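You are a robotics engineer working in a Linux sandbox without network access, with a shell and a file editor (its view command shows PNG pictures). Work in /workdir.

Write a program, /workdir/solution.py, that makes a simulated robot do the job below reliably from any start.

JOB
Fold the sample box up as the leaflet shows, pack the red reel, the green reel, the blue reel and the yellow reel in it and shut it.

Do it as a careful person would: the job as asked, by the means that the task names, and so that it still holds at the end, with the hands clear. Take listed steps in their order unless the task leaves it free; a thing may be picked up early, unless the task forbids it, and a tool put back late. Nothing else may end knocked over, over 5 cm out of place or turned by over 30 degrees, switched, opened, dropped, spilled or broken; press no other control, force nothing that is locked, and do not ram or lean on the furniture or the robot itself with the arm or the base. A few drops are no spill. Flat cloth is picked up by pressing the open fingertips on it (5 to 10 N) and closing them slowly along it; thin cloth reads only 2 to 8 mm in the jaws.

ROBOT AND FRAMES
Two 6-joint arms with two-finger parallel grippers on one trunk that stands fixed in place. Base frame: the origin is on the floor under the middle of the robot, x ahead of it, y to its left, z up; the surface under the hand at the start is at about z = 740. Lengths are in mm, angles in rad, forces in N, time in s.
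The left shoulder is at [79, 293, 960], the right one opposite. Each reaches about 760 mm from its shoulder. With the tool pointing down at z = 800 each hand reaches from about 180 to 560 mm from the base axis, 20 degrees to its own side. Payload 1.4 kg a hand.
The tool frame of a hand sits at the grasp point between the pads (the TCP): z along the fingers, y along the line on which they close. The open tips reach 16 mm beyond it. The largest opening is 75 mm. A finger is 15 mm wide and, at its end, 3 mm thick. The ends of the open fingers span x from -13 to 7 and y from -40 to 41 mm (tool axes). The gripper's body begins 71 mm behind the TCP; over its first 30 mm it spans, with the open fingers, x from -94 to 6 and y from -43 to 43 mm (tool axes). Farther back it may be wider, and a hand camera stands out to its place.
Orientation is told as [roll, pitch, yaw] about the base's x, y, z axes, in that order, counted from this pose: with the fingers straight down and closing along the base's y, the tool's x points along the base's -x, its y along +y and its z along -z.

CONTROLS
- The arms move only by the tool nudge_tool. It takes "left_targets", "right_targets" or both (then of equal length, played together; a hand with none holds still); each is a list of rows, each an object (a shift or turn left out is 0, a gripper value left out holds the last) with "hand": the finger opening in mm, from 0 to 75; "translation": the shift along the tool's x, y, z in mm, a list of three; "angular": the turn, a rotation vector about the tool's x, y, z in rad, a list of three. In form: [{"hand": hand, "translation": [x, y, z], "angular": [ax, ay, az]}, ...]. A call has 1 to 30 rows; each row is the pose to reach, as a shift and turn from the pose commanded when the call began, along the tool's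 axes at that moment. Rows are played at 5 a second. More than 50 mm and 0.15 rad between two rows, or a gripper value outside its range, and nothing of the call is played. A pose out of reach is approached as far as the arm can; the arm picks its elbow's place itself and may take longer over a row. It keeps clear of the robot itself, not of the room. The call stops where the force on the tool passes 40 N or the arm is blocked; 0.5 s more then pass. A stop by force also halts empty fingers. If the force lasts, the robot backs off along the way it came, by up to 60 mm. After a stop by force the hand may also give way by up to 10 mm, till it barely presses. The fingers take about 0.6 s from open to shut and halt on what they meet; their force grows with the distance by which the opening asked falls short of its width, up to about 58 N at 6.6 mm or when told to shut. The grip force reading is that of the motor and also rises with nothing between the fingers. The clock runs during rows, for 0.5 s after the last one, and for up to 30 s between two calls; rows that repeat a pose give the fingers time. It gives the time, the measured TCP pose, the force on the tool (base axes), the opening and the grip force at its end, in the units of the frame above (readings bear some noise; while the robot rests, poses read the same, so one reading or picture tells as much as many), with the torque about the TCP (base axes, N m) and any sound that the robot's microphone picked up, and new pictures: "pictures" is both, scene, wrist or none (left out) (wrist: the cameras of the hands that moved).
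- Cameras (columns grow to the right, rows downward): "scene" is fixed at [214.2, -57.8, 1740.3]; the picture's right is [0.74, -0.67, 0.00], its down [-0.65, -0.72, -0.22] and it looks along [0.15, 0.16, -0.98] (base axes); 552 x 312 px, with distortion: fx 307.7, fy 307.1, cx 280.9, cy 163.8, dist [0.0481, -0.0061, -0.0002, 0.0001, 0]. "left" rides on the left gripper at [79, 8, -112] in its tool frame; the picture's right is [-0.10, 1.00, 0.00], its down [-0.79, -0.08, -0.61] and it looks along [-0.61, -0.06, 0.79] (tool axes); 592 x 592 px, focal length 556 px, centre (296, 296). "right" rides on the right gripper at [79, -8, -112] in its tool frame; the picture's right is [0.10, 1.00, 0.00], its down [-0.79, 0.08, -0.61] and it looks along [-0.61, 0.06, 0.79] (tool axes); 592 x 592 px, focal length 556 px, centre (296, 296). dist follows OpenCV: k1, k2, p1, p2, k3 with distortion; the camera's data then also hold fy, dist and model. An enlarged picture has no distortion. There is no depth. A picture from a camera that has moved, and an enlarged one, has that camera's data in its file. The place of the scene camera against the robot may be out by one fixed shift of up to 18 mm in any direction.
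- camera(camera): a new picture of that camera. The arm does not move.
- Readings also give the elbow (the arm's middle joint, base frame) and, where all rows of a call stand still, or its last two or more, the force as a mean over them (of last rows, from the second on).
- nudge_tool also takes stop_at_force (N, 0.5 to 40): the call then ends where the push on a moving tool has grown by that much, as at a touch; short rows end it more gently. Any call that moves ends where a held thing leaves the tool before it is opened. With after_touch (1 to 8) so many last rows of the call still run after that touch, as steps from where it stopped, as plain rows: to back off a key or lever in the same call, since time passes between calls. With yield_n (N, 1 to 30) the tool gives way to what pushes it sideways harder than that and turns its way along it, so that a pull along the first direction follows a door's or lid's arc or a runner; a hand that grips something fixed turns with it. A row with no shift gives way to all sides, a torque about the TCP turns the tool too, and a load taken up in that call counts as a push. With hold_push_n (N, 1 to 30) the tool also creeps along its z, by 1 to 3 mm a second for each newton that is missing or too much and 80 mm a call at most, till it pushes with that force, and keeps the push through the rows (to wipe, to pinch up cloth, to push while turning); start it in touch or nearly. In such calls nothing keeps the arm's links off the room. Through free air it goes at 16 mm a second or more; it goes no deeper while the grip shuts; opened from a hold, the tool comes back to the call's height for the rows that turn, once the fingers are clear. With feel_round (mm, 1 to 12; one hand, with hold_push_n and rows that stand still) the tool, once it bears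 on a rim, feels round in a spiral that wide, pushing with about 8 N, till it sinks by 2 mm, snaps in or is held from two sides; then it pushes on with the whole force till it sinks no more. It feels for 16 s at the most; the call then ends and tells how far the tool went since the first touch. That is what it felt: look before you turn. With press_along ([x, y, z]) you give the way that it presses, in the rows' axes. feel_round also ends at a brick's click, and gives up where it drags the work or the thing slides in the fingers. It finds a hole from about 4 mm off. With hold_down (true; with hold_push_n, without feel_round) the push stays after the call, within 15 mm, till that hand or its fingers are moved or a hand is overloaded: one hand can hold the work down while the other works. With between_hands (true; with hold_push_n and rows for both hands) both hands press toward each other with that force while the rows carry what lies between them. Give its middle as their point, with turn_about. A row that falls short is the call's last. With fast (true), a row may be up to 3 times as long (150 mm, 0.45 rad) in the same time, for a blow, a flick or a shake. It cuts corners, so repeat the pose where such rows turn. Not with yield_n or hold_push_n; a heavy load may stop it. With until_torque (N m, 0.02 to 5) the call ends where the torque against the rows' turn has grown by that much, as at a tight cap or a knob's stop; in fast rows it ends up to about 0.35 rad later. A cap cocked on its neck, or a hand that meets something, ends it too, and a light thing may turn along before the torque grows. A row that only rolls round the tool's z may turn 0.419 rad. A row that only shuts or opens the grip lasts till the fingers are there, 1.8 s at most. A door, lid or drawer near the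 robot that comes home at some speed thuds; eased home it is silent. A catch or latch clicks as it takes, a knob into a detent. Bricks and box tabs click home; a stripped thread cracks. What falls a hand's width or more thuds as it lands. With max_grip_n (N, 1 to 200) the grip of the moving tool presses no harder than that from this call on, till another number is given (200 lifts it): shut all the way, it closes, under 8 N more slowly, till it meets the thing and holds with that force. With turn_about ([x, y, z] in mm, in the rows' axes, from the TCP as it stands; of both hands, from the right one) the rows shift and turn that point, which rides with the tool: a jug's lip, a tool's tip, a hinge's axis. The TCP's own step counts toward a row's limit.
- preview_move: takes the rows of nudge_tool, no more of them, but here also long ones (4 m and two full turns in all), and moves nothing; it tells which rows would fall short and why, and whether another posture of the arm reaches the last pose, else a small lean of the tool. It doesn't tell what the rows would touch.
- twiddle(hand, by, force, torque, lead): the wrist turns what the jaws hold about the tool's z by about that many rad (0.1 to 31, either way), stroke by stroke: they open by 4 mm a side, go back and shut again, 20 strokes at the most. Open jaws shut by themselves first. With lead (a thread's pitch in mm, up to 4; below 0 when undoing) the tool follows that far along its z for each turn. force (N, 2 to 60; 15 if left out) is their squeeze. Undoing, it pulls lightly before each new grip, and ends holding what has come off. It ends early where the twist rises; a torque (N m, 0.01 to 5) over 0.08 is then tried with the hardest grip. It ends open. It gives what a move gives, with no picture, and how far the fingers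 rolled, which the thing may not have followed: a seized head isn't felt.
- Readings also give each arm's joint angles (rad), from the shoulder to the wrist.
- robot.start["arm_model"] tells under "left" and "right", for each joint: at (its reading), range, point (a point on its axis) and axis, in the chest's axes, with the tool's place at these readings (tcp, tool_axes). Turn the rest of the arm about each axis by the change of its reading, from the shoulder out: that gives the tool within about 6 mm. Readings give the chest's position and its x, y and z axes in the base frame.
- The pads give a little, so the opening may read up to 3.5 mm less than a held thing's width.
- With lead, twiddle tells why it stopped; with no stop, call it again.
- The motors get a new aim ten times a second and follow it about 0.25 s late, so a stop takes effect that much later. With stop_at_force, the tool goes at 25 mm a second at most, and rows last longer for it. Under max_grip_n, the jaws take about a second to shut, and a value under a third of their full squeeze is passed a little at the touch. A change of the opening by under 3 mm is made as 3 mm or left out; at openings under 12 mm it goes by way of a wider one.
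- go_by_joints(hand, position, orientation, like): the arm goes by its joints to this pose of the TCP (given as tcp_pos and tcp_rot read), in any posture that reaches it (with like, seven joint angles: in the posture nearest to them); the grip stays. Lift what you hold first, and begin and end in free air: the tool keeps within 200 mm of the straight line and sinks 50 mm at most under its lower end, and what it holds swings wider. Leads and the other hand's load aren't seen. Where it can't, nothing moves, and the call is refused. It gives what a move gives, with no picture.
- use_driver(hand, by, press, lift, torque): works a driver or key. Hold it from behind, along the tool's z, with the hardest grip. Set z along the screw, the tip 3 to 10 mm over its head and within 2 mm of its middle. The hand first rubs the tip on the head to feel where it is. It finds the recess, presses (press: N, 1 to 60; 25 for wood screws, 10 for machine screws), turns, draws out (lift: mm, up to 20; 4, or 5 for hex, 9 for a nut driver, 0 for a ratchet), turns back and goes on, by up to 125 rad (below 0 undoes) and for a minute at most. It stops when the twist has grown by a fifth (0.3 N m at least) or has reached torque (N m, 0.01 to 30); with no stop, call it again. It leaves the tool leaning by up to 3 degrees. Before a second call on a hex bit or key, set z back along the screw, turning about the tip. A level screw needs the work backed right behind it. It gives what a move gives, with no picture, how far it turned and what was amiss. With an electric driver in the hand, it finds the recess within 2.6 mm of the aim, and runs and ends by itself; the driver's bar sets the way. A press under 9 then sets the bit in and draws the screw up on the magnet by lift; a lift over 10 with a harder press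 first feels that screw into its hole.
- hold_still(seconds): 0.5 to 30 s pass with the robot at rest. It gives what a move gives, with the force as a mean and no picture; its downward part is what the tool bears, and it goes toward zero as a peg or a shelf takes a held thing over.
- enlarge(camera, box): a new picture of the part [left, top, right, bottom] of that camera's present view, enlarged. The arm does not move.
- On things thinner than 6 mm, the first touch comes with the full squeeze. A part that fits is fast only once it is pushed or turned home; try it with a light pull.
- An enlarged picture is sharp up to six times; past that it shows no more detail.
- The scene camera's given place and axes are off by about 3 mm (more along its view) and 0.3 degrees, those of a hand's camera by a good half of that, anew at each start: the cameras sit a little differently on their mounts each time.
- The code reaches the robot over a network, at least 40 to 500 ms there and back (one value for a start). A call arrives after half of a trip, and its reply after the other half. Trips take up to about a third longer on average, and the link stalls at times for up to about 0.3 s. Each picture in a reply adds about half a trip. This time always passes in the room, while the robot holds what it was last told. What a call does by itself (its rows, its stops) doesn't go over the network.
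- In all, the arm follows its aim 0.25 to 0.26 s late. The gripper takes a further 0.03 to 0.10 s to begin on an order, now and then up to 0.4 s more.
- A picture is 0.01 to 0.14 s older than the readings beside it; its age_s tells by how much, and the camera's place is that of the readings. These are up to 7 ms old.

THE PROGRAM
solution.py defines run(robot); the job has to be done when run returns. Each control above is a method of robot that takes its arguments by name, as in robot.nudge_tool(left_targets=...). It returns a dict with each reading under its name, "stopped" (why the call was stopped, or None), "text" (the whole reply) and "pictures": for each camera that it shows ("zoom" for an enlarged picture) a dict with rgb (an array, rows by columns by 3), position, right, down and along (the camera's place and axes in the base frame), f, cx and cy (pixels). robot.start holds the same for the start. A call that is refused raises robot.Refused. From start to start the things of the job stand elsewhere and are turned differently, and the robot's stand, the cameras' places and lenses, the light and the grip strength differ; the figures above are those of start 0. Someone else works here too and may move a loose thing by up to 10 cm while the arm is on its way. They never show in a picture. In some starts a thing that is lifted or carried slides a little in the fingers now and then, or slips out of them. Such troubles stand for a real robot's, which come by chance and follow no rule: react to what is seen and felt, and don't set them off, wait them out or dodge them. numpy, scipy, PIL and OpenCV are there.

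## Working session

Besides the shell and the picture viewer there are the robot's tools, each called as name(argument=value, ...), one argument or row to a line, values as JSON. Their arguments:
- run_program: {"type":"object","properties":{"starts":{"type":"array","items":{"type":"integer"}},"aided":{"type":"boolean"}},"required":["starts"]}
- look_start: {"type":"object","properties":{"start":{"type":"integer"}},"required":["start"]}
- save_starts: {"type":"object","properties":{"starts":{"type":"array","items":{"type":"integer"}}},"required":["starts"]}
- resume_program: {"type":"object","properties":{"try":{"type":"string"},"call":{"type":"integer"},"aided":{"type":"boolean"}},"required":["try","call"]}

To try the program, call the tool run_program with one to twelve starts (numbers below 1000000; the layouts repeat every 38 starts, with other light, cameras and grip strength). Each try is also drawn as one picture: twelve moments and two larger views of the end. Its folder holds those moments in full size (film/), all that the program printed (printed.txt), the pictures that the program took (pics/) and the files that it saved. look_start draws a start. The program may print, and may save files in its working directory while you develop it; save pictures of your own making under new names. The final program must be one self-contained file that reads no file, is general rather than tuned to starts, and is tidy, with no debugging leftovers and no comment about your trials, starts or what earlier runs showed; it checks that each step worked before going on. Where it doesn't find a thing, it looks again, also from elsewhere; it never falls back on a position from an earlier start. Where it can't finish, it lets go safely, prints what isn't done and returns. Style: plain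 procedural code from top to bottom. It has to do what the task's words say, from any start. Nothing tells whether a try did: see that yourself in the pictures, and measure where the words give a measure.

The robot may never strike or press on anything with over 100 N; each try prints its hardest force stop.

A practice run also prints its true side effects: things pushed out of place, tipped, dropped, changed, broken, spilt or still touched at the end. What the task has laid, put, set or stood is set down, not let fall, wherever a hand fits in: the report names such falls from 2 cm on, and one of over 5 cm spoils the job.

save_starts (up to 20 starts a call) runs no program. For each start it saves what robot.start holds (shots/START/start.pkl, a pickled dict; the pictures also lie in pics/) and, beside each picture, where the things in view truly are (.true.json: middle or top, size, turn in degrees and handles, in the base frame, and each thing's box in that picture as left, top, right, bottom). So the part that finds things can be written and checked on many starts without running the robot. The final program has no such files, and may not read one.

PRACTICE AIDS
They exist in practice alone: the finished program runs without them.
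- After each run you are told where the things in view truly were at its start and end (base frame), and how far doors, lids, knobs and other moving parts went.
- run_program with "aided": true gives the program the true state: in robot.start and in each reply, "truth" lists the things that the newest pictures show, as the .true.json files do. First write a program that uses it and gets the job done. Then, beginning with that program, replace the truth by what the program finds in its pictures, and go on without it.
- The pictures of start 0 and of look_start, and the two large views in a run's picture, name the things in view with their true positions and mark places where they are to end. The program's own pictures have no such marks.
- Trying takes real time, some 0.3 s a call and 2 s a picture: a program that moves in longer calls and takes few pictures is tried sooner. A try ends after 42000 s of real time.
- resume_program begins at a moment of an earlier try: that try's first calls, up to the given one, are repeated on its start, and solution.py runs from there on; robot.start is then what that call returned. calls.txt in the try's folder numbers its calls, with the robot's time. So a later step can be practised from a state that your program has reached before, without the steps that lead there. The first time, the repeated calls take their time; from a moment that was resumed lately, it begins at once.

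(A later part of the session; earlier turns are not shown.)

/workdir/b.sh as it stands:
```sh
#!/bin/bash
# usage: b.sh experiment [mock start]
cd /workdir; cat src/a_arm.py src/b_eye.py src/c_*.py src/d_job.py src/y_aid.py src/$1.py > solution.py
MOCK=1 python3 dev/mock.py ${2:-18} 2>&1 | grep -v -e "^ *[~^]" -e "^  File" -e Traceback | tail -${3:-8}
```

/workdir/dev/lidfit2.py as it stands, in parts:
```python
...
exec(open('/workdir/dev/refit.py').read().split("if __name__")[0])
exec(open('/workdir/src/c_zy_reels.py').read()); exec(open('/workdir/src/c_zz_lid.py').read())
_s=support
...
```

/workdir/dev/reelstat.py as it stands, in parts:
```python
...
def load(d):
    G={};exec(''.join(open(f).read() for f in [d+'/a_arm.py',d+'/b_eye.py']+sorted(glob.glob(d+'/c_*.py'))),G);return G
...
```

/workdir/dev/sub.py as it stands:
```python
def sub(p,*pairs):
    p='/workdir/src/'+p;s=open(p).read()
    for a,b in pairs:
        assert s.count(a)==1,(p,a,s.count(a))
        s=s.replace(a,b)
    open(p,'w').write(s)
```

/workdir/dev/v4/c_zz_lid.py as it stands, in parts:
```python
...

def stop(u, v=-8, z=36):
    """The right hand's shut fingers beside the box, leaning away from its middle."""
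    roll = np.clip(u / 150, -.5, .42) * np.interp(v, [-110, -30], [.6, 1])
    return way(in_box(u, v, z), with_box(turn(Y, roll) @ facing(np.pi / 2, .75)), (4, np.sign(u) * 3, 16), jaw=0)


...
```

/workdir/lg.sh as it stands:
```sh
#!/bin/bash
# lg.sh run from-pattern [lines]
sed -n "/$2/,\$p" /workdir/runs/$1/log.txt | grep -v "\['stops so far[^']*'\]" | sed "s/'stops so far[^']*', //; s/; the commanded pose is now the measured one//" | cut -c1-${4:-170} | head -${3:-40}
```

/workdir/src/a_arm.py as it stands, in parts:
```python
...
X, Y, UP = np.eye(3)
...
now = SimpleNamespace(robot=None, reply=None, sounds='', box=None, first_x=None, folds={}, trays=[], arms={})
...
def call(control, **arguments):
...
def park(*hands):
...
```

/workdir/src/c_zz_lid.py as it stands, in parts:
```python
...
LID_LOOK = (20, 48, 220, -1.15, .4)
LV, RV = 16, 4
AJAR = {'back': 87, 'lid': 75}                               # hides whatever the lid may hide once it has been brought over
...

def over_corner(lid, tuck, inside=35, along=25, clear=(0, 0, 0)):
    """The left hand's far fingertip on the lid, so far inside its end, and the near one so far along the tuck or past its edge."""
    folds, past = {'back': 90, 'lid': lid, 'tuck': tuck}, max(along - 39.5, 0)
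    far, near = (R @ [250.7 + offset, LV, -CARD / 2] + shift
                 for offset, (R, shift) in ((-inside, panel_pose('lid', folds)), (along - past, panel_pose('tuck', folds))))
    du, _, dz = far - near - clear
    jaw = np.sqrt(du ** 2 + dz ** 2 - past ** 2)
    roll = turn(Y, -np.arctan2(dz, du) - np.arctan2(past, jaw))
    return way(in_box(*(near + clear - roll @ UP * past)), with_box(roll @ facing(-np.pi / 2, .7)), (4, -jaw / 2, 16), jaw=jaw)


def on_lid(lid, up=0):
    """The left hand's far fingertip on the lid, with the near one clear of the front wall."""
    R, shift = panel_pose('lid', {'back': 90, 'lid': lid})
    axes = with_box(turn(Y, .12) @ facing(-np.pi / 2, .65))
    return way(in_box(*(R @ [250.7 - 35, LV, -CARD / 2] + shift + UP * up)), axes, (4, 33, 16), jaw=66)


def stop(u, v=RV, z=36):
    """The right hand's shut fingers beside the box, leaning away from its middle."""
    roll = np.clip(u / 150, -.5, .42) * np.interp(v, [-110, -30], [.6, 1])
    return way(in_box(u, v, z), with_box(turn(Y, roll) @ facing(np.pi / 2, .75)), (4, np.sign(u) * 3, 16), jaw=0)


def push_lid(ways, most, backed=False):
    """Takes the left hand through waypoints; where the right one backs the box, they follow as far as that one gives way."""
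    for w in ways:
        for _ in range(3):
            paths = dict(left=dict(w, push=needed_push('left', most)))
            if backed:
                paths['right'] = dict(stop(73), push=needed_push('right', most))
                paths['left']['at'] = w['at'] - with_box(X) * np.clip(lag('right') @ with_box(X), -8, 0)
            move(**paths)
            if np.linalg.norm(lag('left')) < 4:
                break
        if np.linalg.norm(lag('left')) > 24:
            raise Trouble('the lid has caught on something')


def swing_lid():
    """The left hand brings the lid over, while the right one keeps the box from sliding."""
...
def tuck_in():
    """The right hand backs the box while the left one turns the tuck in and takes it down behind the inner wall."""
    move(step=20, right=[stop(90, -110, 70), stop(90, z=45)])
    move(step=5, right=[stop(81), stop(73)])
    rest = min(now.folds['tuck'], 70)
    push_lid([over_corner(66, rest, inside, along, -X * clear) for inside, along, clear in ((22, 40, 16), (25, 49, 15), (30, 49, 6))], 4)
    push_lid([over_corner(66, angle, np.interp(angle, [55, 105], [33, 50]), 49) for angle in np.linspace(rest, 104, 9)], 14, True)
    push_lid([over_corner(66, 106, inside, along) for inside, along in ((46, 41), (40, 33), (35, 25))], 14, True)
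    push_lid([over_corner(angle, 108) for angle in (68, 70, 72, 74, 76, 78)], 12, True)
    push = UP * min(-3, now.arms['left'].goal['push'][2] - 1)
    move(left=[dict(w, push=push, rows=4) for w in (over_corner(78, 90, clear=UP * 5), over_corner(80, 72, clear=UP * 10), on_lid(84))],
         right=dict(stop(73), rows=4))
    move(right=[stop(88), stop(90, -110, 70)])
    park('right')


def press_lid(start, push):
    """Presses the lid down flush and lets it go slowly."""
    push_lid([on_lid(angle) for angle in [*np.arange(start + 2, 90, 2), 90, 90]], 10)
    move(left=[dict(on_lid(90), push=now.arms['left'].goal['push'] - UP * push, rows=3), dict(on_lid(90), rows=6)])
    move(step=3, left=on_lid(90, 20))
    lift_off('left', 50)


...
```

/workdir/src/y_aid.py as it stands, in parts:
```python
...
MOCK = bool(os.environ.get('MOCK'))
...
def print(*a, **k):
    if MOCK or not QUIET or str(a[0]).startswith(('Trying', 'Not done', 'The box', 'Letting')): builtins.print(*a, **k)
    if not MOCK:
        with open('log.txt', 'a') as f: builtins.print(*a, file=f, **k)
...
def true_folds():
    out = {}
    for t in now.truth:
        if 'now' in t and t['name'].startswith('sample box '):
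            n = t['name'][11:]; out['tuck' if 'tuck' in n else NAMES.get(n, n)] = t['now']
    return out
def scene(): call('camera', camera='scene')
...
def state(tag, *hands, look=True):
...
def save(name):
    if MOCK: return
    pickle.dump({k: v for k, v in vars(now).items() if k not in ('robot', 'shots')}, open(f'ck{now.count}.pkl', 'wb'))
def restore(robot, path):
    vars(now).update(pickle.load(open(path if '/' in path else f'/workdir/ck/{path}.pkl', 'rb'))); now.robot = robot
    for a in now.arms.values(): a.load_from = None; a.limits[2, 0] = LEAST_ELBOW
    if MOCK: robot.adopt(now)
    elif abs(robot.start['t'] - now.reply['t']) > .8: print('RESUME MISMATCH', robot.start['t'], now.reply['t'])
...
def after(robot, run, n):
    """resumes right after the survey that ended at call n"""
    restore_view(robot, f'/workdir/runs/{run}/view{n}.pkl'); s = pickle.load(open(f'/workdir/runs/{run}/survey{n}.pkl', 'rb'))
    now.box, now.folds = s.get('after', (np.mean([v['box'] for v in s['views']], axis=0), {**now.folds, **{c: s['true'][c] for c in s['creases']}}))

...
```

```bash
cd /workdir; for s in 12 16 1 14; do echo "## $s"; ./lg.sh 123_start$s '== 14' 14; done; grep -n "ARMS" dev/mock.py
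```

```text
## 12
== 14 shut the lid #767
  see #771 l 361,17,-0 err 1.1,5.1,0.8  2
  see #782 l 369,17,-0 err 0.7,6.0,1.8  2
    swing_lid #830 l e[-1,1,-1] F[2,1,1] o61.9 g0 | 368,12,741 y-1 t0 back=52 inner=92 lw=90 lid=63 rbe=90
Trying to shut the lid: the lid has caught on something.
  see #872 l 326,16,-4 err 3.0,4.6,0.2 back=48(51) lid=52(44) 2
  WRONG lid
   TEXT 876 ["right hand out of reach, approached as far as the arm can: row 9 (row 9: the arm would meet the robot's body; short by 11.0 mm and 0.0 rad)", 'stops so far:
Trying to shut the lid: a move was cut short: out of reach.
   TEXT 883 ["right hand out of reach, approached as far as the arm can: row 2 (row 2: the arm would meet the robot's body; short by 9.0 mm and 0.0 rad)", 'stops so far: 
Letting go: a move was cut short: out of reach.
  see #889 l 326,16,-3 err 2.7,4.8,1.0 back=48(nan) lid=50(nan) 2
   TEXT 892 ["right hand out of reach, approached as far as the arm can: row 10 (row 10: the arm would meet the robot's body; short by 10.0 mm and 0.0 rad)", 'stops so fa
Trying to shut the lid: a move was cut short: out of reach.
## 16
== 14 shut the lid #748
  see #752 l 358,1,-0 err 1.5,-2.8,0.9  2
  see #763 l 369,-1,-0 err 1.4,-1.9,0.5  2
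    swing_lid #811 l e[-2,0,0] F[1,1,1] o62.6 g0 | 368,2,741 y0 t0 back=53 lid=61 rbe=92 tuck=55
    tuck_in #839 l e[-2,7,-7] F[-2,2,2] o66.4 g0 | 371,0,741 y-2 t0 back=87 lbe=89 lid=90 rbe=89 tuck=89
  see #857 l 378,-4,-1 err 6.8,-3.7,1.2 back=87(87) lid=91(92) 2
The box is folded, packed and shut.
## 1
== 14 shut the lid #741
  see #745 l 360,-0,0 err 8.4,0.9,0.5  2
  see #756 l 370,-1,0 err 7.2,1.8,1.1  2
    swing_lid #803 l e[1,0,2] F[0,1,4] o61.9 g0 | 361,-2,741 y0 t0 back=57 lw=90 lid=61 rbe=90
    tuck_in #835 l e[0,6,-6] F[-3,1,1] o66.1 g0 | 362,-5,741 y-2 t0 back=87 lbe=89 lid=90 tuck=89
  no lid 853
  no lid 855
  no lid 857
Trying to shut the lid: the box is not as it should be.
  no lid 871
  see #873 l 374,-6,-1 err 11.6,-1.1,0.8 back=87(87) lid=91(92) 3
The box is folded, packed and shut.
## 14
== 14 shut the lid #670
  see #674 l 363,-0,1 err 1.1,2.9,0.6  2
  see #685 l 370,1,-0 err 0.6,3.7,0.7  2
    swing_lid #733 l e[-2,1,1] F[2,1,3] o62.1 g0 | 368,-2,741 y0 t0 back=53 inner=92 lbe=92 lw=90 lid=62 rbe=93 tuck=51
    tuck_in #765 l e[-1,6,-7] F[-3,2,1] o65.7 g0 | 370,-4,741 y0 t0 back=87 lbe=89 lid=90 rbe=89 tuck=89
  no lid 783
  no lid 785
Trying to shut the lid: the box is not as it should be.
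  see #801 l 376,-1,1 err 5.8,3.1,1.2 back=87(87) lid=93(91) 2
The box is folded, packed and shut.
44:        if g.min()<float(os.environ.get('GAP',10)):print('   ARMS',s.n,round(g.min()),[T[h][min(g.argmin(),len(T[h])-1)][1].round().tolist() for h in T],near(B,g.argmin()))
```

```bash
cd /workdir; cat > src/e1.py <<'E'
def run(robot):
    after(robot, '123_start12', 782)
    park('left'); swing_lid(); save(''); print('ck', now.count)
    global push_lid
    plain = push_lid
    def push_lid(ways, most, backed=False):
        for i, w in enumerate(ways):
            plain([w], most, backed)
            if not MOCK and (i == len(ways) - 1 or i % 2 == 0):
                now.truth = []
                for c in 'scene', 'left': call('camera', camera=c)
                state(f'{i} {now.arms["left"].goal["push"].round()}', 'left', 'right', look=False)
    try: tuck_in(); press_lid(84, 0); park('left')
    except Trouble as t: print(t)
    state('end')
E
GAP=25 ./b.sh e1 12 20
```

```text
   ARMS 31 24 [[367.0, 41.0, 921.0], [293.0, 6.0, 783.0]] ([(3, -22, -25, 20), (3, -84, 65, -62)], [330.0, 12.0, 919.0])
   ARMS 32 19 [[361.0, 41.0, 919.0], [293.0, 6.0, 783.0]] ([(3, -22, -25, 20), (3, -84, 65, -62)], [324.0, 12.0, 917.0])
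   ARMS 33 15 [[356.0, 41.0, 916.0], [293.0, 6.0, 783.0]] ([(3, -22, -25, 20), (3, -84, 65, -62)], [319.0, 12.0, 914.0])
   ARMS 34 11 [[351.0, 41.0, 914.0], [293.0, 6.0, 783.0]] ([(3, -22, -25, 20), (3, -84, 65, -62)], [314.0, 12.0, 912.0])
   ARMS 35 7 [[346.0, 41.0, 910.0], [293.0, 6.0, 783.0]] ([(3, -22, -25, 20), (3, -84, 65, -62)], [309.0, 12.0, 909.0])
   ARMS 36 6 [[341.0, 41.0, 907.0], [293.0, 6.0, 783.0]] ([(3, -22, -25, 20), (3, -84, 65, -62)], [304.0, 12.0, 905.0])
   ARMS 37 5 [[337.0, 41.0, 904.0], [293.0, 6.0, 783.0]] ([(3, -22, -25, 20), (3, -84, 65, -62)], [299.0, 12.0, 902.0])
   ARMS 38 -4 [[337.0, 41.0, 904.0], [287.0, -11.0, 790.0]] ([(3, -22, -25, 20), (3, -84, 65, -62)], [299.0, 12.0, 902.0])
ck 829
mock ok 81 calls
```

```bash
cd /workdir; python3 - <<'E'
import sys; sys.path.insert(0,'dev')
from sub import sub
sub('c_zz_lid.py',("def stop(u, v=RV, z=36):","def stop(u, v=-8, z=36):"),("dict(stop(73), push","dict(stop(73, RV), push"),("stop(90, z=45)])","stop(90, RV, 45)])"),
("[stop(81), stop(73)]","[stop(81, RV), stop(73, RV)]"),("dict(stop(73), rows=4)","dict(stop(73, RV), rows=4)"),("[stop(88), stop","[stop(88, RV), stop"),("LV, RV = 16, 4","LV, RV = 14, 10"))
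E
GAP=30 ./b.sh e1 12 8
```

```text
   ARMS 33 9 [[356.0, 41.0, 916.0], [292.0, -6.0, 783.0]] ([(3, -22, -25, 20), (3, -84, 65, -62)], [319.0, 12.0, 914.0])
   ARMS 34 3 [[351.0, 41.0, 914.0], [292.0, -6.0, 783.0]] ([(3, -22, -25, 20), (3, -84, 65, -62)], [314.0, 12.0, 912.0])
   ARMS 35 -2 [[346.0, 41.0, 910.0], [292.0, -6.0, 783.0]] ([(3, -22, -25, 20), (3, -84, 65, -62)], [309.0, 12.0, 909.0])
   ARMS 36 -6 [[341.0, 41.0, 907.0], [292.0, -6.0, 783.0]] ([(3, -22, -25, 20), (3, -84, 65, -62)], [304.0, 12.0, 905.0])
   ARMS 37 -7 [[337.0, 41.0, 904.0], [292.0, -6.0, 783.0]] ([(3, -22, -25, 20), (3, -84, 65, -62)], [299.0, 12.0, 902.0])
   ARMS 38 -2 [[337.0, 41.0, 904.0], [284.0, -9.0, 790.0]] ([(3, -22, -25, 20), (3, -84, 65, -62)], [299.0, 12.0, 902.0])
ck 829
mock ok 81 calls
```

resume_program(
  try="123_start12",
  call=782,
  aided=true,
)

```text
start 12: the program ran to its end; ended at 1989 s after 100 calls; force stops 0; side effects: sample box back is still touched; sample box lid is still touched; sample box flap is still touched; picture: runs/131_start12/film.png
truly, at the start (base frame, mm): sample box middle [312.0, 80.0, 741.0], turned -109.0 degrees; reel middle [314.0, 345.0, 754.0], turned -14.0 degrees; sample box inside top [313.0, 79.0, 743.0], turned -109.0 degrees; reel middle [336.0, 432.0, 754.0], turned -14.0 degrees; reel middle [364.0, -180.0, 754.0], turned -120.0 degrees; reel middle [442.0, -225.0, 754.0], turned -120.0 degrees; sample box right back ear middle [368.0, -51.0, 741.0], turned to 0.0 degrees (shut 90.0, open 0.0); sample box right side middle [278.0, -21.0, 741.0], turned to -0.0 degrees (shut 90.0, open 0.0); sample box left front ear middle [253.0, 211.0, 741.0], turned to -0.0 degrees (shut 90.0, open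 0.0); sample box left side middle [345.0, 180.0, 741.0], turned to -0.0 degrees (shut 90.0, open 0.0); sample box right lid wing middle [461.0, -71.0, 741.0], turned to 0.0 degrees (shut 90.0, open 0.0); sample box back wall middle [402.0, 49.0, 741.0], turned to -0.0 degrees (shut 90.0, open 0.0); second sample tray middle [403.0, -203.0, 746.0], turned -120.0 degrees; sample box right front ear middle [186.0, 11.0, 741.0], turned to -0.0 degrees (shut 90.0, open 0.0); first sample tray middle [325.0, 389.0, 746.0], turned -14.0 degrees; sample box left back ear middle [435.0, 149.0, 741.0], turned to 0.0 degrees (shut 90.0, open 0.0)
truly, at the end (base frame, mm): sample box middle [347.0, 1.0, 741.0], turned -90.0 degrees; sample box inside top [349.0, 1.0, 743.0], turned -90.0 degrees; reel middle [330.0, 33.0, 753.0], turned -40.0 degrees; reel middle [334.0, -35.0, 753.0], turned -129.0 degrees; sample box back wall middle [424.0, 1.0, 765.0], turned to 77.8 degrees (shut 90.0, open 0.0); sample box lid middle [384.0, 1.0, 838.0], turned to 53.9 degrees (shut 90.0, open 0.0); sample box lid flap middle [321.0, 1.0, 887.0], turned to 50.7 degrees (shut 90.0, open 0.0); sample box left lid wing middle [369.0, 78.0, 828.0], turned to 89.5 degrees (shut 90.0, open 0.0); sample box right back ear middle [416.0, -54.0, 766.0], turned to 89.2 degrees (shut 90.0, open 0.0); sample box wall top middle [279.0, 1.0, 790.0], turned to 87.3 degrees (shut 90.0, open 0.0); sample box left side middle [347.0, 82.0, 766.0], turned to 90.0 degrees (shut 90.0, open 0.0); sample box right lid wing middle [369.0, -76.0, 828.0], turned to 89.1 degrees (shut 90.0, open 0.0); sample box inner wall middle [283.0, 1.0, 766.0], turned to 91.9 degrees (shut 90.0, open 0.0); sample box front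 wall middle [275.0, 0.0, 766.0], turned to 89.4 degrees (shut 90.0, open 0.0); sample box right side middle [348.0, -81.0, 766.0], turned to 89.7 degrees (shut 90.0, open 0.0); second sample tray middle [403.0, -203.0, 746.0], turned -120.0 degrees
truly, parts that move: sample box right back ear turns from 90 (shut) to 0 (open) degrees: 0 at the start, 0 to 90.3 on the way, 89.2 at the end; sample box right side turns from 90 (shut) to 0 (open) degrees: -0 at the start, -0 to 89.7 on the way, 89.7 at the end; sample box left front ear turns from 90 (shut) to 0 (open) degrees: -0 at the start, -0 to 89.6 on the way, 89.6 at the end; sample box left side turns from 90 (shut) to 0 (open) degrees: -0 at the start, -0 to 90 on the way, 90 at the end; sample box right lid wing turns from 90 (shut) to 0 (open) degrees: 0 at the start, 0 to 90.9 on the way, 89.1 at the end; sample box back wall turns from 90 (shut) to 0 (open) degrees: -0 at the start, -0 to 90.6 on the way, 77.8 at the end; sample box right front ear turns from 90 (shut) to 0 (open) degrees: -0 at the start, -0 to -0 on the way, -0 at the end; sample box left back ear turns from 90 (shut) to 0 (open) degrees: 0 at the start, 0 to 92.7 on the way, 92.7 at the end
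ck 829
0 [-0. -1. -2.] #834 l e[2,0,0] F[3,-2,1] o73.0 g0 r e[0,-1,-3] F[7,2,-1] o0.0 g0 | 367,12,741 y-1 t0 back=90 front=89 inner=92 lbe=93 lw=90 lid=64 rbe=90 rs=90 top=87 tuck=53
2 [-0. -1. -2.] #838 l e[-1,-1,-2] F[-5,2,-1] o69.2 g0 r e[0,-1,-4] F[7,3,-1] o0.0 g0 | 367,12,741 y-1 t0 lid=66
0 [-0.  0. -0.] #841 l e[-3,-1,1] F[-5,2,3] o65.4 g2 r e[1,0,-2] F[9,3,-3] o0.0 g0 | 367,12,741 y-1 t0 back=88 lid=68
2 [1. 2. 1.] #847 l e[1,1,1] F[0,0,3] o65.4 g1 r e[2,1,1] F[-5,-2,-1] o0.0 g0 | 367,12,741 y-1 t0 back=85 lfe=90 lid=70 tuck=68
4 [-1. -1. -6.] #855 l e[8,-6,7] F[-2,1,8] o64.6 g10 r e[1,0,2] F[-2,-3,0] o0.0 g0 | 367,8,741 y0 t0 ls=90 lid=64 rw=91 tuck=54
6 [ -0.  -3. -14.] #863 l e[2,-4,5] F[-10,6,15] o63.1 g19 r e[5,1,2] F[1,-3,0] o0.0 g0 | 368,8,743 y-1 t2 lid=69 tuck=57
8 [  1.  -4. -13.] #871 l e[8,-7,9] F[-6,4,14] o58.1 g12 r e[7,-1,1] F[9,-2,1] o0.0 g0 | 368,6,741 y0 t0 back=82 lid=63 rw=89 tuck=83
   TEXT 872 ['stopped in row 2 (left hand): the held thing left the tool; the commanded pose is now the measured one']
0 [  2.  -4. -13.] #877 l e[8,-10,13] F[-1,0,10] o55.5 g8 r e[-16,-4,2] F[-2,-5,1] o0.0 g0 | 351,3,741 y-1 t0 back=87 lid=50 tuck=58
   TEXT 878 ['stopped in row 2 (left hand): the held thing left the tool; the commanded pose is now the measured one']
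the lid has caught on something
end #882 | 347,1,741 y0 t0 back=78 lid=54 tuck=51
```

```bash
cd /workdir; cat > dev/mont.py <<'E'
import sys,glob
from PIL import Image
run,cam=sys.argv[1],sys.argv[2]; a,b=(int(x) for x in sys.argv[3:5]); crop=eval(sys.argv[5]) if len(sys.argv)>5 else None; k=float(sys.argv[6]) if len(sys.argv)>6 else 1
fs=sorted(glob.glob(f'runs/{run}/pics/*_{cam}.png'),key=lambda f:int(f.split('/')[-1].split('_')[0]))[a:b]
print([f.split('/')[-1] for f in fs])
ims=[Image.open(f).convert('RGB') for f in fs]
ims=[(m.crop(crop) if crop else m) for m in ims]; ims=[m.resize((int(m.width*k),int(m.height*k)),Image.LANCZOS) for m in ims]
w,h=ims[0].size; n=min(len(ims),max(1,1650//w))
W=Image.new('RGB',(n*w,h*((len(ims)+n-1)//n)))
for i,m in enumerate(ims): W.paste(m,((i%n)*w,(i//n)*h))
W.save('/tmp/m.png')
E
python3 dev/mont.py 131_start12 left -8 99 "(0,0,592,592)" .68
```

```text
['899_left.png', '903_left.png', '906_left.png', '912_left.png', '920_left.png', '928_left.png', '936_left.png', '942_left.png']
```

View /tmp/m.png

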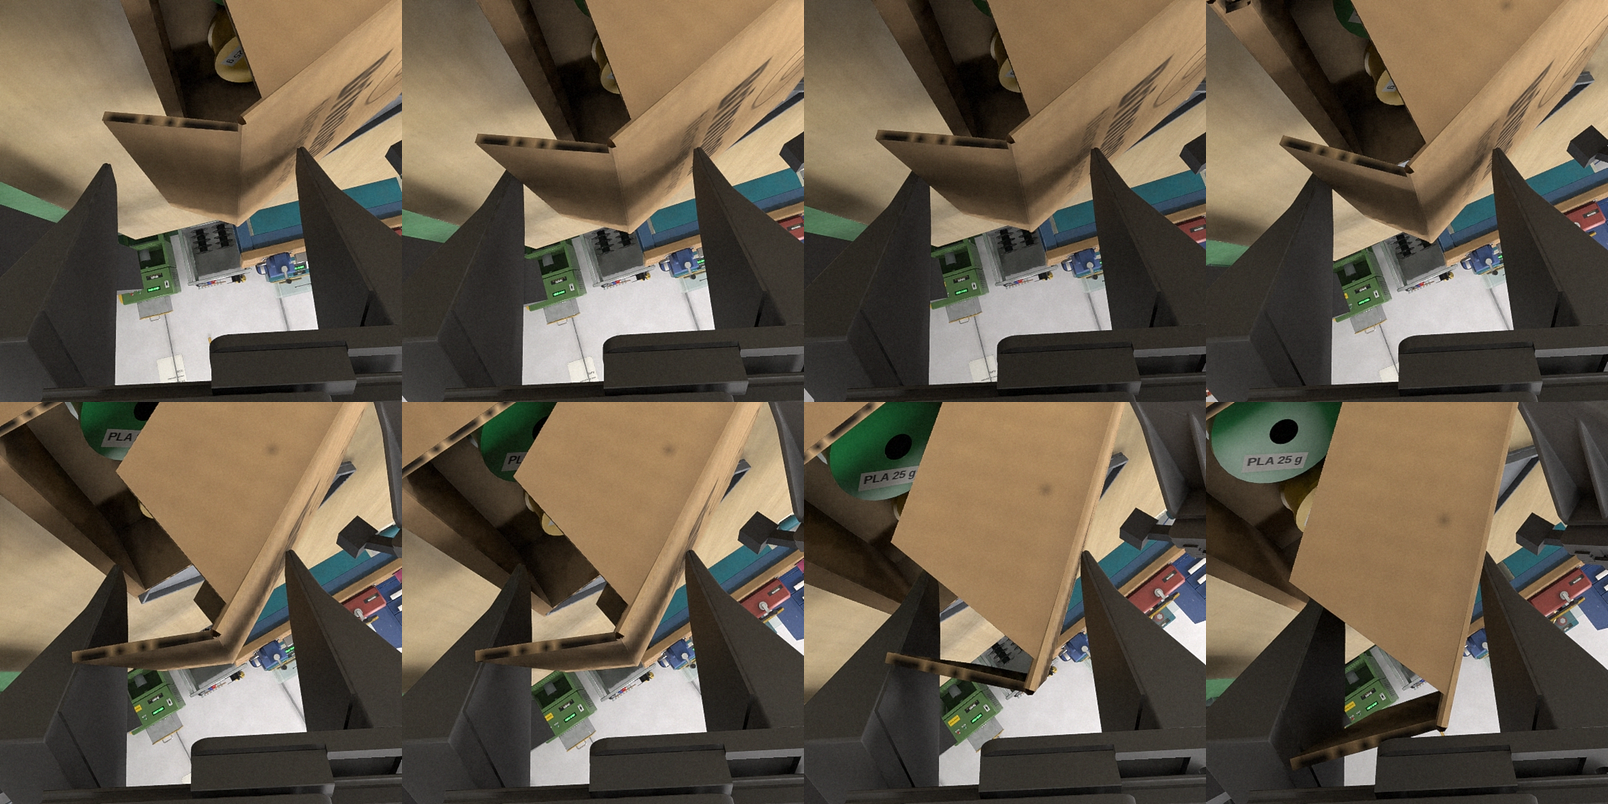

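```bash
cd /workdir; python3 - <<'E'
import pickle
c=pickle.load(open('runs/131_start12/ck829.pkl','rb')); print(c['reply']['t'])
E
sed -n 825,834p runs/131_start12/calls.txt | cut -c1-100
python3 - <<'E'
import sys; sys.path.insert(0,'dev')
from sub import sub
sub('c_zz_lid.py',
("((22, 40, 16), (25, 49, 15), (30, 49, 6))], 4)","((22, 40, 16), (26, 46, 15), (35, 46, 6))], 4)"),
("np.interp(angle, [55, 105], [33, 50]), 49) for angle in np.linspace(rest, 104, 9)], 14, True)","np.interp(angle, [50, 100], [40, 66]), 46) for angle in np.linspace(rest, 92, 8)], 14, True)"),
("[over_corner(66, 106, inside, along) for inside, along in ((46, 41), (40, 33), (35, 25))]","[over_corner(66, *row) for row in ((96, 62, 41), (100, 56, 36), (104, 46, 30), (108, 35, 25))]"))
E
cat > src/e1.py <<'E'
def run(robot):
    restore(robot, '/workdir/runs/131_start12/ck829.pkl')
    global push_lid
    plain = push_lid
    def push_lid(ways, most, backed=False):
        for i, w in enumerate(ways):
            plain([w], most, backed)
            if not MOCK and (backed or i == len(ways) - 1):
                now.truth = []
                call('camera', camera='left'); f = true_folds()
                if 'back' not in f or 'lid' not in f: scene()
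                state(f'{i} {now.arms["left"].goal["push"].round()} {[true_folds().get(n) for n in ("back", "lid", "tuck")]}', 'left', 'right', look=False)
    try: tuck_in(); press_lid(84, 0); park('left')
    except Trouble as t: print(t)
    state('end')
E
./b.sh e1 12 8
```

```text
1942.6
825 1938.6 s nudge_tool
826 1939.6 s nudge_tool
827 1940.6 s nudge_tool
828 1941.6 s nudge_tool
829 1942.6 s nudge_tool
830 1946.6 s nudge_tool
831 1948.4 s nudge_tool
832 1949.7 s nudge_tool
833 1949.8 s camera
834 1949.9 s camera
mock ok 34 calls
```

resume_program(
  try="131_start12",
  call=829,
  aided=true,
)

```text
start 12: the program ran to its end; ended at 2010 s after 66 calls; force stops 0; side effects: none; picture: runs/132_start12/film.png
truly, at the start (base frame, mm): sample box middle [312.0, 80.0, 741.0], turned -109.0 degrees; reel middle [314.0, 345.0, 754.0], turned -14.0 degrees; sample box inside top [313.0, 79.0, 743.0], turned -109.0 degrees; reel middle [336.0, 432.0, 754.0], turned -14.0 degrees; reel middle [364.0, -180.0, 754.0], turned -120.0 degrees; reel middle [442.0, -225.0, 754.0], turned -120.0 degrees; sample box right back ear middle [368.0, -51.0, 741.0], turned to 0.0 degrees (shut 90.0, open 0.0); sample box right side middle [278.0, -21.0, 741.0], turned to -0.0 degrees (shut 90.0, open 0.0); sample box left front ear middle [253.0, 211.0, 741.0], turned to -0.0 degrees (shut 90.0, open 0.0); sample box left side middle [345.0, 180.0, 741.0], turned to -0.0 degrees (shut 90.0, open 0.0); sample box right lid wing middle [461.0, -71.0, 741.0], turned to 0.0 degrees (shut 90.0, open 0.0); sample box back wall middle [402.0, 49.0, 741.0], turned to -0.0 degrees (shut 90.0, open 0.0); second sample tray middle [403.0, -203.0, 746.0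], turned -120.0 degrees; sample box right front ear middle [186.0, 11.0, 741.0], turned to -0.0 degrees (shut 90.0, open 0.0); first sample tray middle [325.0, 389.0, 746.0], turned -14.0 degrees; sample box left back ear middle [435.0, 149.0, 741.0], turned to 0.0 degrees (shut 90.0, open 0.0)
truly, at the end (base frame, mm): first sample tray middle [325.0, 389.0, 746.0], turned -14.0 degrees; second sample tray middle [403.0, -203.0, 746.0], turned -120.0 degrees; sample box left side middle [349.0, 98.0, 766.0], turned to 90.0 degrees (shut 90.0, open 0.0); sample box left lid wing middle [353.0, 93.0, 773.0], turned to 90.4 degrees (shut 90.0, open 0.0); sample box left front ear middle [280.0, 69.0, 766.0], turned to 89.6 degrees (shut 90.0, open 0.0); sample box right side middle [348.0, -65.0, 766.0], turned to 89.6 degrees (shut 90.0, open 0.0); sample box wall top middle [280.0, 17.0, 790.0], turned to 87.3 degrees (shut 90.0, open 0.0); sample box lid flap middle [288.0, 16.0, 772.0], turned to 87.8 degrees (shut 90.0, open 0.0); sample box front wall middle [277.0, 17.0, 766.0], turned to 89.4 degrees (shut 90.0, open 0.0); sample box inner wall middle [284.0, 17.0, 766.0], turned to 91.9 degrees (shut 90.0, open 0.0); sample box lid middle [356.0, 16.0, 791.0], turned to 91.7 degrees (shut 90.0, open 0.0)
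truly, parts that move: sample box right back ear turns from 90 (shut) to 0 (open) degrees: 0 at the start, 0 to 90.3 on the way, 90.3 at the end; sample box right side turns from 90 (shut) to 0 (open) degrees: -0 at the start, -0 to 89.7 on the way, 89.6 at the end; sample box left front ear turns from 90 (shut) to 0 (open) degrees: -0 at the start, -0 to 89.6 on the way, 89.6 at the end; sample box left side turns from 90 (shut) to 0 (open) degrees: -0 at the start, -0 to 90 on the way, 90 at the end; sample box right lid wing turns from 90 (shut) to 0 (open) degrees: 0 at the start, 0 to 0 on the way, 0 at the end; sample box back wall turns from 90 (shut) to 0 (open) degrees: -0 at the start, -0 to 90.6 on the way, 87.3 at the end; sample box right front ear turns from 90 (shut) to 0 (open) degrees: -0 at the start, -0 to -0 on the way, -0 at the end; sample box left back ear turns from 90 (shut) to 0 (open) degrees: 0 at the start, 0 to 92.7 on the way, 92.7 at the end
9, 66.2, 53.8] #837 l e[-3,0,1] F[-3,2,2] o73.3 g2 r e[0,-1,-3] F[6,3,-2] o0.0 g0 | 367,12,741 y-1 t0 back=89
1 [-0. -0. -1.] [85.7, 71.1, 53.5] #839 l e[-3,-1,1] F[-1,1,4] o73.3 g2 r e[2,0,-3] F[4,2,-2] o0.0 g0 | 367,12,741 y-1 t0 back=86 lid=71
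2 [ 2. -1. -3.] [84.7, 72.3, 58.0] #843 l e[-5,1,-1] F[-6,2,4] o73.3 g2 r e[4,0,0] F[6,2,-2] o0.0 g0 | 368,11,741 y-1 t0 tuck=58
3 [ 1.  0. -1.] [84.6, 69.0, 81.3] #847 l e[5,-1,0] F[0,0,1] o73.3 g1 r e[3,0,3] F[5,1,-2] o0.0 g0 | 368,11,741 y0 t0 lid=69 tuck=81
4 [0. 1. 0.] [84.7, 69.3, 81.3] #849 l e[2,-1,1] F[1,0,2] o73.3 g1 r e[3,0,3] F[9,2,0] o0.0 g0 | 368,11,741 y0 t0 lfe=90
5 [ 0.  1. -0.] [84.8, 69.5, 81.2] #851 l e[-2,-2,3] F[-1,1,5] o73.3 g1 r e[3,0,3] F[9,2,1] o0.0 g0 | 368,11,741 y0 t0 
6 [ 1.  0. -1.] [84.5, 70.4, 86.3] #853 l e[-2,-1,2] F[-6,0,5] o73.3 g2 r e[4,0,3] F[8,3,-1] o0.0 g0 | 368,11,741 y0 t0 tuck=86
7 [ 1.  0. -2.] [84.8, 70.6, 93.1] #855 l e[-2,-2,0] F[-2,0,4] o73.3 g2 r e[3,1,3] F[2,0,0] o0.0 g0 | 368,10,741 y0 t0 lid=71 tuck=93
0 [ 1.  1. -2.] [85.8, 66.8, 99.5] #857 l e[1,-1,1] F[-5,2,2] o71.8 g2 r e[2,0,2] F[0,-2,1] o0.0 g0 | 368,10,741 y-1 t0 lid=67 tuck=100
1 [ 1.  1. -2.] [90.2, 61.0, 113.8] #860 l e[3,1,1] F[2,-2,1] o61.9 g2 r e[-5,0,2] F[-2,-1,2] o0.0 g0 | 364,12,741 y-2 t0 back=90 lid=61 tuck=114
2 [-1.  0. -1.] [90.5, 61.1, 128.4] #864 l e[2,1,-1] F[4,-1,0] o49.0 g1 r e[-6,2,-2] F[1,0,1] o0.0 g0 | 357,14,741 y-2 t0 tuck=128
3 [-1.  0. -1.] [89.8, 59.9, 138.8] #866 l e[1,-1,1] F[2,-1,0] o36.9 g3 r e[-4,2,-2] F[1,1,0] o0.0 g0 | 351,13,741 y-1 t0 tuck=139
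0 [-1. -0. -1.] [89.6, 62.7, 138.6] #868 l e[1,-1,1] F[3,-2,0] o37.2 g3 r e[-1,1,-2] F[2,1,0] o0.0 g0 | 351,13,741 y-1 t0 lid=63
1 [-1. -0. -1.] [89.9, 64.3, 138.6] #870 l e[0,-1,2] F[2,0,3] o37.2 g4 r e[-1,0,-3] F[0,1,0] o0.0 g0 | 351,13,741 y-1 t0 lid=64
2 [-0. -1. -3.] [86.9, 69.9, 138.6] #872 l e[2,-1,2] F[1,2,5] o37.2 g4 r e[-2,0,-2] F[-3,0,0] o0.0 g0 | 351,13,741 y-1 t0 back=87 lid=70
3 [-0. -1. -3.] [85.6, 73.7, 138.6] #874 l e[3,-1,2] F[1,2,5] o37.2 g5 r e[-1,-1,-1] F[2,2,0] o0.0 g0 | 351,13,741 y-1 t0 lid=74
4 [-1. -1. -3.] [85.8, 75.8, 138.6] #876 l e[2,-1,3] F[2,1,6] o37.2 g5 r e[-1,-1,-1] F[-2,0,-1] o0.0 g0 | 351,13,741 y-1 t0 lid=76
5 [-0. -1. -4.] [85.9, 78.1, 138.6] #878 l e[2,-1,2] F[1,0,6] o37.6 g6 r e[3,1,2] F[6,2,1] o0.0 g0 | 351,13,741 y-1 t0 lid=78
3 [-0.  1.  1.] [87.3, 91.6, 87.8] #890 l e[-2,0,0] F[-1,1,1] o66.1 g0 r e[2,-1,1] F[3,0,2] o74.5 g0 | 348,16,741 y0 t0 lid=92 tuck=88
end #895 | 348,16,741 y0 t0
```

```bash
cd /workdir; python3 - <<'E'
s=open('src/c_zz_lid.py').read()
a=s.index('    push_lid([over_corner(66, angle, np.interp'); b=s.index('    push = UP * min(-3')
s=s[:a]+'''    push_lid([over_corner(66, angle, np.interp(angle, [50, 74, 106], [40, 51, 56]), np.interp(angle, [74, 106], [46, 25]))
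              for angle in np.linspace(rest, 106, 10)], 14, True)
    push_lid([over_corner(angle, 106) for angle in (68, 70, 72, 74, 76, 78, 80)], 14, True)
'''+s[b:]
s=s.replace("inside=35, along=25","inside=56, along=25").replace("[250.7 - 35, LV,","[250.7 - 56, LV,")
s=s.replace("over_corner(78, 90, clear=UP * 5), over_corner(80, 72, clear=UP * 10)","over_corner(80, 90, clear=UP * 5), over_corner(82, 72, clear=UP * 10)")
open('src/c_zz_lid.py','w').write(s)
E
./b.sh e1 12 8
```

```text
mock ok 33 calls
```

resume_program(
  try="131_start12",
  call=829,
  aided=true,
)

```text
start 12: the program ran to its end; ended at 2011 s after 76 calls; force stops 0; side effects: none; picture: runs/133_start12/film.png
truly, at the start (base frame, mm): sample box middle [312.0, 80.0, 741.0], turned -109.0 degrees; reel middle [314.0, 345.0, 754.0], turned -14.0 degrees; sample box inside top [313.0, 79.0, 743.0], turned -109.0 degrees; reel middle [336.0, 432.0, 754.0], turned -14.0 degrees; reel middle [364.0, -180.0, 754.0], turned -120.0 degrees; reel middle [442.0, -225.0, 754.0], turned -120.0 degrees; sample box right back ear middle [368.0, -51.0, 741.0], turned to 0.0 degrees (shut 90.0, open 0.0); sample box right side middle [278.0, -21.0, 741.0], turned to -0.0 degrees (shut 90.0, open 0.0); sample box left front ear middle [253.0, 211.0, 741.0], turned to -0.0 degrees (shut 90.0, open 0.0); sample box left side middle [345.0, 180.0, 741.0], turned to -0.0 degrees (shut 90.0, open 0.0); sample box right lid wing middle [461.0, -71.0, 741.0], turned to 0.0 degrees (shut 90.0, open 0.0); sample box back wall middle [402.0, 49.0, 741.0], turned to -0.0 degrees (shut 90.0, open 0.0); second sample tray middle [403.0, -203.0, 746.0], turned -120.0 degrees; sample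 box right front ear middle [186.0, 11.0, 741.0], turned to -0.0 degrees (shut 90.0, open 0.0); first sample tray middle [325.0, 389.0, 746.0], turned -14.0 degrees; sample box left back ear middle [435.0, 149.0, 741.0], turned to 0.0 degrees (shut 90.0, open 0.0)
truly, at the end (base frame, mm): sample box inside top [367.0, 10.0, 743.0], turned -91.0 degrees; first sample tray middle [325.0, 389.0, 746.0], turned -14.0 degrees; second sample tray middle [403.0, -203.0, 746.0], turned -120.0 degrees; sample box left side middle [366.0, 91.0, 766.0], turned to 90.0 degrees (shut 90.0, open 0.0); sample box left lid wing middle [370.0, 86.0, 772.0], turned to 90.4 degrees (shut 90.0, open 0.0); sample box right side middle [364.0, -72.0, 766.0], turned to 89.6 degrees (shut 90.0, open 0.0); sample box wall top middle [297.0, 10.0, 790.0], turned to 87.3 degrees (shut 90.0, open 0.0); sample box lid flap middle [305.0, 10.0, 770.0], turned to 87.1 degrees (shut 90.0, open 0.0); sample box front wall middle [293.0, 11.0, 766.0], turned to 89.4 degrees (shut 90.0, open 0.0); sample box inner wall middle [301.0, 10.0, 766.0], turned to 91.9 degrees (shut 90.0, open 0.0); sample box lid middle [372.0, 9.0, 790.0], turned to 92.5 degrees (shut 90.0, open 0.0); sample box back wall middle [438.0, 9.0, 766.0], turned to 87.3 degrees (shut 90.0, open 0.0)
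truly, parts that move: sample box right back ear turns from 90 (shut) to 0 (open) degrees: 0 at the start, 0 to 0 on the way, 0 at the end; sample box right side turns from 90 (shut) to 0 (open) degrees: -0 at the start, -0 to 89.7 on the way, 89.6 at the end; sample box left front ear turns from 90 (shut) to 0 (open) degrees: -0 at the start, -0 to 89.6 on the way, 89.6 at the end; sample box left side turns from 90 (shut) to 0 (open) degrees: -0 at the start, -0 to 90 on the way, 90 at the end; sample box right lid wing turns from 90 (shut) to 0 (open) degrees: 0 at the start, 0 to 91 on the way, 90.3 at the end; sample box back wall turns from 90 (shut) to 0 (open) degrees: -0 at the start, -0 to 88.4 on the way, 87.3 at the end; sample box right front ear turns from 90 (shut) to 0 (open) degrees: -0 at the start, -0 to 89.6 on the way, 89.6 at the end; sample box left back ear turns from 90 (shut) to 0 (open) degrees: 0 at the start, 0 to 0 on the way, 0 at the end
None, 66.7, 54.1] #839 l e[-3,0,0] F[-4,3,2] o73.3 g1 r e[1,0,-3] F[0,0,-2] o0.0 g0 | 367,12,741 y-1 t0 
1 [-0. -0. -1.] [None, 70.5, 54.3] #842 l e[-4,0,0] F[0,1,4] o73.3 g2 r e[2,0,-3] F[4,2,-2] o0.0 g0 | 367,12,741 y-1 t0 lid=70
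2 [ 1. -1. -3.] [None, 71.3, 63.7] #847 l e[-3,0,0] F[-7,2,4] o73.3 g2 r e[3,1,2] F[1,0,-2] o0.0 g0 | 368,11,741 y0 t0 tuck=64
3 [ 2. -1. -3.] [None, 69.9, 77.5] #850 l e[3,0,0] F[0,1,4] o73.3 g1 r e[4,1,3] F[-2,0,-2] o0.0 g0 | 368,11,741 y0 t0 lfe=90 tuck=78
4 [ 1. -0. -2.] [None, 70.0, 80.2] #853 l e[1,0,0] F[-3,0,2] o73.3 g2 r e[3,1,3] F[0,0,-2] o0.0 g0 | 368,11,741 y0 t0 tuck=80
5 [ 1. -0. -2.] [None, 68.1, 86.4] #856 l e[2,-1,2] F[-9,4,2] o70.7 g2 r e[3,1,3] F[-1,-1,0] o0.0 g0 | 368,11,741 y0 t0 lid=68 tuck=86
6 [ 1. -1. -4.] [None, 67.5, 94.6] #861 l e[3,-2,3] F[-4,3,5] o66.9 g3 r e[3,1,3] F[3,-1,0] o0.0 g0 | 368,11,741 y0 t0 tuck=95
   TEXT 862 ['stopped in row 2 (left hand): the held thing left the tool; the commanded pose is now the measured one']
7 [ 1.  0. -1.] [88.4, 73.3, 86.0] #866 l e[-7,6,-6] F[1,-2,-1] o62.3 g1 r e[-3,-1,2] F[4,0,2] o0.0 g0 | 365,12,741 y-2 t0 back=88 lid=73 tuck=86
8 [ 3. -1. -1.] [None, 73.2, 97.0] #871 l e[-3,2,-2] F[-3,2,3] o59.3 g2 r e[0,0,-2] F[6,0,0] o0.0 g0 | 366,11,741 y-1 t0 tuck=97
9 [ 3. -1. -1.] [84.5, 71.3, 104.6] #873 l e[-2,2,-1] F[-7,3,2] o56.6 g2 r e[0,0,-2] F[-8,-3,1] o0.0 g0 | 366,11,741 y-1 t0 back=84 lid=71 tuck=105
0 [ 3. -2. -1.] [84.7, 72.2, 111.2] #875 l e[3,0,0] F[2,-1,0] o56.6 g1 r e[0,-1,-2] F[-3,-3,0] o0.0 g0 | 366,9,741 y0 t0 tuck=111
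1 [ 3. -2. -1.] [84.9, 72.9, 111.2] #877 l e[2,-2,2] F[2,1,0] o56.6 g1 r e[1,0,-2] F[-3,-2,0] o0.0 g0 | 366,9,741 y0 t0 lid=73
2 [ 3. -2. -1.] [85.2, 74.9, 111.3] #879 l e[3,-1,1] F[3,0,0] o56.6 g2 r e[1,0,-1] F[3,-1,2] o0.0 g0 | 366,9,741 y0 t0 lid=75
3 [ 3. -2. -1.] [85.5, 76.6, 111.3] #881 l e[2,-1,1] F[2,-1,0] o56.6 g1 r e[0,-1,-2] F[4,1,1] o0.0 g0 | 366,9,741 y0 t0 lid=77
4 [ 2. -2. -1.] [None, 78.3, 110.9] #884 l e[1,-2,1] F[2,0,0] o56.6 g1 r e[-1,0,-2] F[4,0,-1] o0.0 g0 | 367,9,741 y0 t0 lid=78
5 [ 2. -2. -2.] [None, 80.1, 110.0] #887 l e[1,-2,2] F[1,-1,0] o56.6 g1 r e[-1,0,-1] F[0,-1,-1] o0.0 g0 | 366,9,741 y0 t0 lid=80
6 [ 3. -2. -2.] [None, 81.7, 108.9] #890 l e[0,-1,2] F[-1,0,3] o56.6 g0 r e[-1,0,-3] F[-1,-1,-2] o0.0 g0 | 366,9,741 y0 t0 lid=82 tuck=109
3 [-1. -0. -0.] [87.3, 91.4, 88.0] #900 l e[-1,1,0] F[0,1,3] o65.0 g0 r e[1,-1,7] F[2,1,1] o74.5 g0 | 365,10,741 y-1 t0 back=87 lid=91 tuck=88
end #905 | 365,10,741 y-1 t0
```

```bash
cd /workdir; r=$(ls runs | tail -1); head -4 runs/$r/log.txt | cut -c1-200
```

```text
2 [-0. -1. -2.] [None, 65.9, 53.4] #836 l e[-1,0,-3] F[-2,0,2] o73.0 g0 r e[-2,-1,-5] F[7,3,0] o0.0 g0 | 367,12,741 y-1 t0 front=89 inner=92 ls=90 lw=90 lid=66 rfe=90 rs=90 rw=91 top=87 tuck=53
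0 [-0.  0. -1.] [None, 66.7, 54.1] #839 l e[-3,0,0] F[-4,3,2] o73.3 g1 r e[1,0,-3] F[0,0,-2] o0.0 g0 | 367,12,741 y-1 t0 
1 [-0. -0. -1.] [None, 70.5, 54.3] #842 l e[-4,0,0] F[0,1,4] o73.3 g2 r e[2,0,-3] F[4,2,-2] o0.0 g0 | 367,12,741 y-1 t0 lid=70
2 [ 1. -1. -3.] [None, 71.3, 63.7] #847 l e[-3,0,0] F[-7,2,4] o73.3 g2 r e[3,1,2] F[1,0,-2] o0.0 g0 | 368,11,741 y0 t0 tuck=64
```

```bash
cd /workdir; python3 - <<'E'
s=open('src/c_zz_lid.py').read()
s=s.replace("over_corner(66,","over_corner(64,").replace("for angle in (68, 70, 72, 74, 76, 78, 80)]","for angle in range(66, 81, 2)]")
open('src/c_zz_lid.py','w').write(s)
E
./lg.sh 123_start1 '== 5' 16 220; for s in 2 4 12 14 16; do ./lg.sh 123_start$s '== 5' 12 200 | grep -e turn_inner -e click -e set_tabs -e Trying; done; sed -n 396,406p runs/123_start1/calls.txt
```

```text
== 5 roll the front wall over #330
  see #334 l 357,-3,0 err 7.5,1.5,0.4 ls=84(85) front=1(0) 2
    break_front #342 | 385,-3,742 y0 t0 front=32 rbe=95
  see #346 l 392,-1,0 err 7.4,1.9,0.5 ls=84(84) front=33(32) 2
    roll_front #385 r e[-2,0,-5] F[-4,1,4] o14.8 g0 | 385,-4,741 y0 t0 front=89 inner=39 lfe=93 ls=88 rs=88 top=79
    turn_inner_down #398 l e[2,1,1] F[0,1,10] o21.3 g21 | 384,-5,741 y1 t0 inner=71 ls=90 rfe=92 rs=90 top=89
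   TEXT 401 ['heard: click, click']
   TEXT 403 ['stopped in row 5 (left hand): the force on the tool passed its limit at 40 N (the readings are from after the stop)']
Trying to roll the front wall over: a move was cut short: stopped in row 5 (left hand): the force on the tool passed its limit at 40 N (the readings are from after the stop).
  see #414 l 402,-9,1 err 7.3,2.4,0.2  2
== 6 fold the tuck up #417
  see #421 l 402,-9,1 err 7.4,2.2,0.1  2
  see #433 l 256,3,-0 err 8.7,2.0,-0.1 tuck=0(0) 2
   TEXT 438 ['stopped in row 23 (left hand): the arm was blocked (hand on something outside)']
Trying to fold the tuck up: a move was cut short: stopped in row 23 (left hand): the arm was blocked (hand on something outside).
  see #449 l 245,2,1 err 8.5,1.4,0.8 tuck=24(22) 2
    turn_inner_down #368 l e[6,-1,2] F[3,1,8] o21.1 g16 | 387,5,741 y2 t0 inner=69 lfe=90 ls=90 rfe=90 rs=90 top=90
   TEXT 371 ['heard: click, click']
    set_tabs #374 | 385,4,742 y2 t0 inner=95 top=84
    turn_inner_down #381 l e[4,-1,2] F[-2,2,8] o20.4 g20 | 384,3,741 y1 t0 front=91 inner=73 lfe=92 ls=90 rfe=92 rs=90 top=88
   TEXT 384 ['heard: click, click']
    set_tabs #387 | 383,2,742 y2 t0 inner=96 lfe=90 rfe=90 top=83
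    turn_inner_down #443 l e[4,0,2] F[-1,3,9] o21.7 g21 | 389,11,741 y-1 t0 front=91 inner=63 lfe=92 ls=90 rs=90 top=94
   TEXT 446 ['heard: click, click']
    set_tabs #449 | 388,9,742 y-1 t0 inner=96 lfe=90 rfe=90 top=83
    turn_inner_down #351 l e[5,-2,5] F[3,0,9] o20.2 g15 | 397,-2,741 y0 t0 front=90 inner=68
   TEXT 355 ['heard: click, click']
    set_tabs #357 | 395,-4,742 y1 t0 inner=99 top=80
    turn_inner_down #372 l e[-2,1,0] F[1,1,10] o21.2 g18 | 383,2,741 y-1 t0 front=91 inner=74 lfe=92 rfe=92 top=87
   TEXT 375 ['heard: click, click']
    set_tabs #378 | 387,-1,742 y0 t0 inner=98 lfe=90 rfe=90 top=81
396 1119.7 s nudge_tool
397 1121.0 s nudge_tool
398 1121.2 s camera
399 1123.6 s nudge_tool
400 1125.7 s nudge_tool
401 1127.4 s nudge_tool
402 1129.0 s nudge_tool
403 1130.7 s nudge_tool
404 1133.5 s nudge_tool
405 1135.7 s nudge_tool
406 1136.7 s go_by_joints
```

```bash
cd /workdir; cat runs/*/log.txt runs/*/printed.txt 2>/dev/null | grep -o "heard: [a-z, ]*" | sort | uniq -c; grep -l "heard: click'" runs/*/log.txt runs/*/printed.txt; for r in $(grep -l "heard: click" runs/1[01]*/log.txt); do echo $r $(grep -B1 -A1 "heard: click" $r | grep -o "#[0-9]*\|TEXT [0-9]*" | tr '\n' ' '); done; grep -h "heard" runs/*/log.txt | grep -v "click, click" | head
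```

```text
     60 heard: click, click
runs/113_start4/log.txt TEXT 390 TEXT 393 #398 #402 #405 #409 #421 #428 #432 #454 #460 #461 #465 #472 #476 #509 #515 #516 #520 #527 #531 #544 #577 #583 #596 #597 #601 #605 #616 #652 #653 #657 #671 #672 #676 #687 #701 #702 #706 #720 #721 #725 #741 #742 #746 #757 #796 #845 #853 #886 #916 #932
runs/117_start1/log.txt TEXT 368 #369
runs/118_start1/log.txt TEXT 381 #382
runs/119_start12/log.txt #718 TEXT 721 #724
runs/119_start8/log.txt #490 TEXT 493 #496
```

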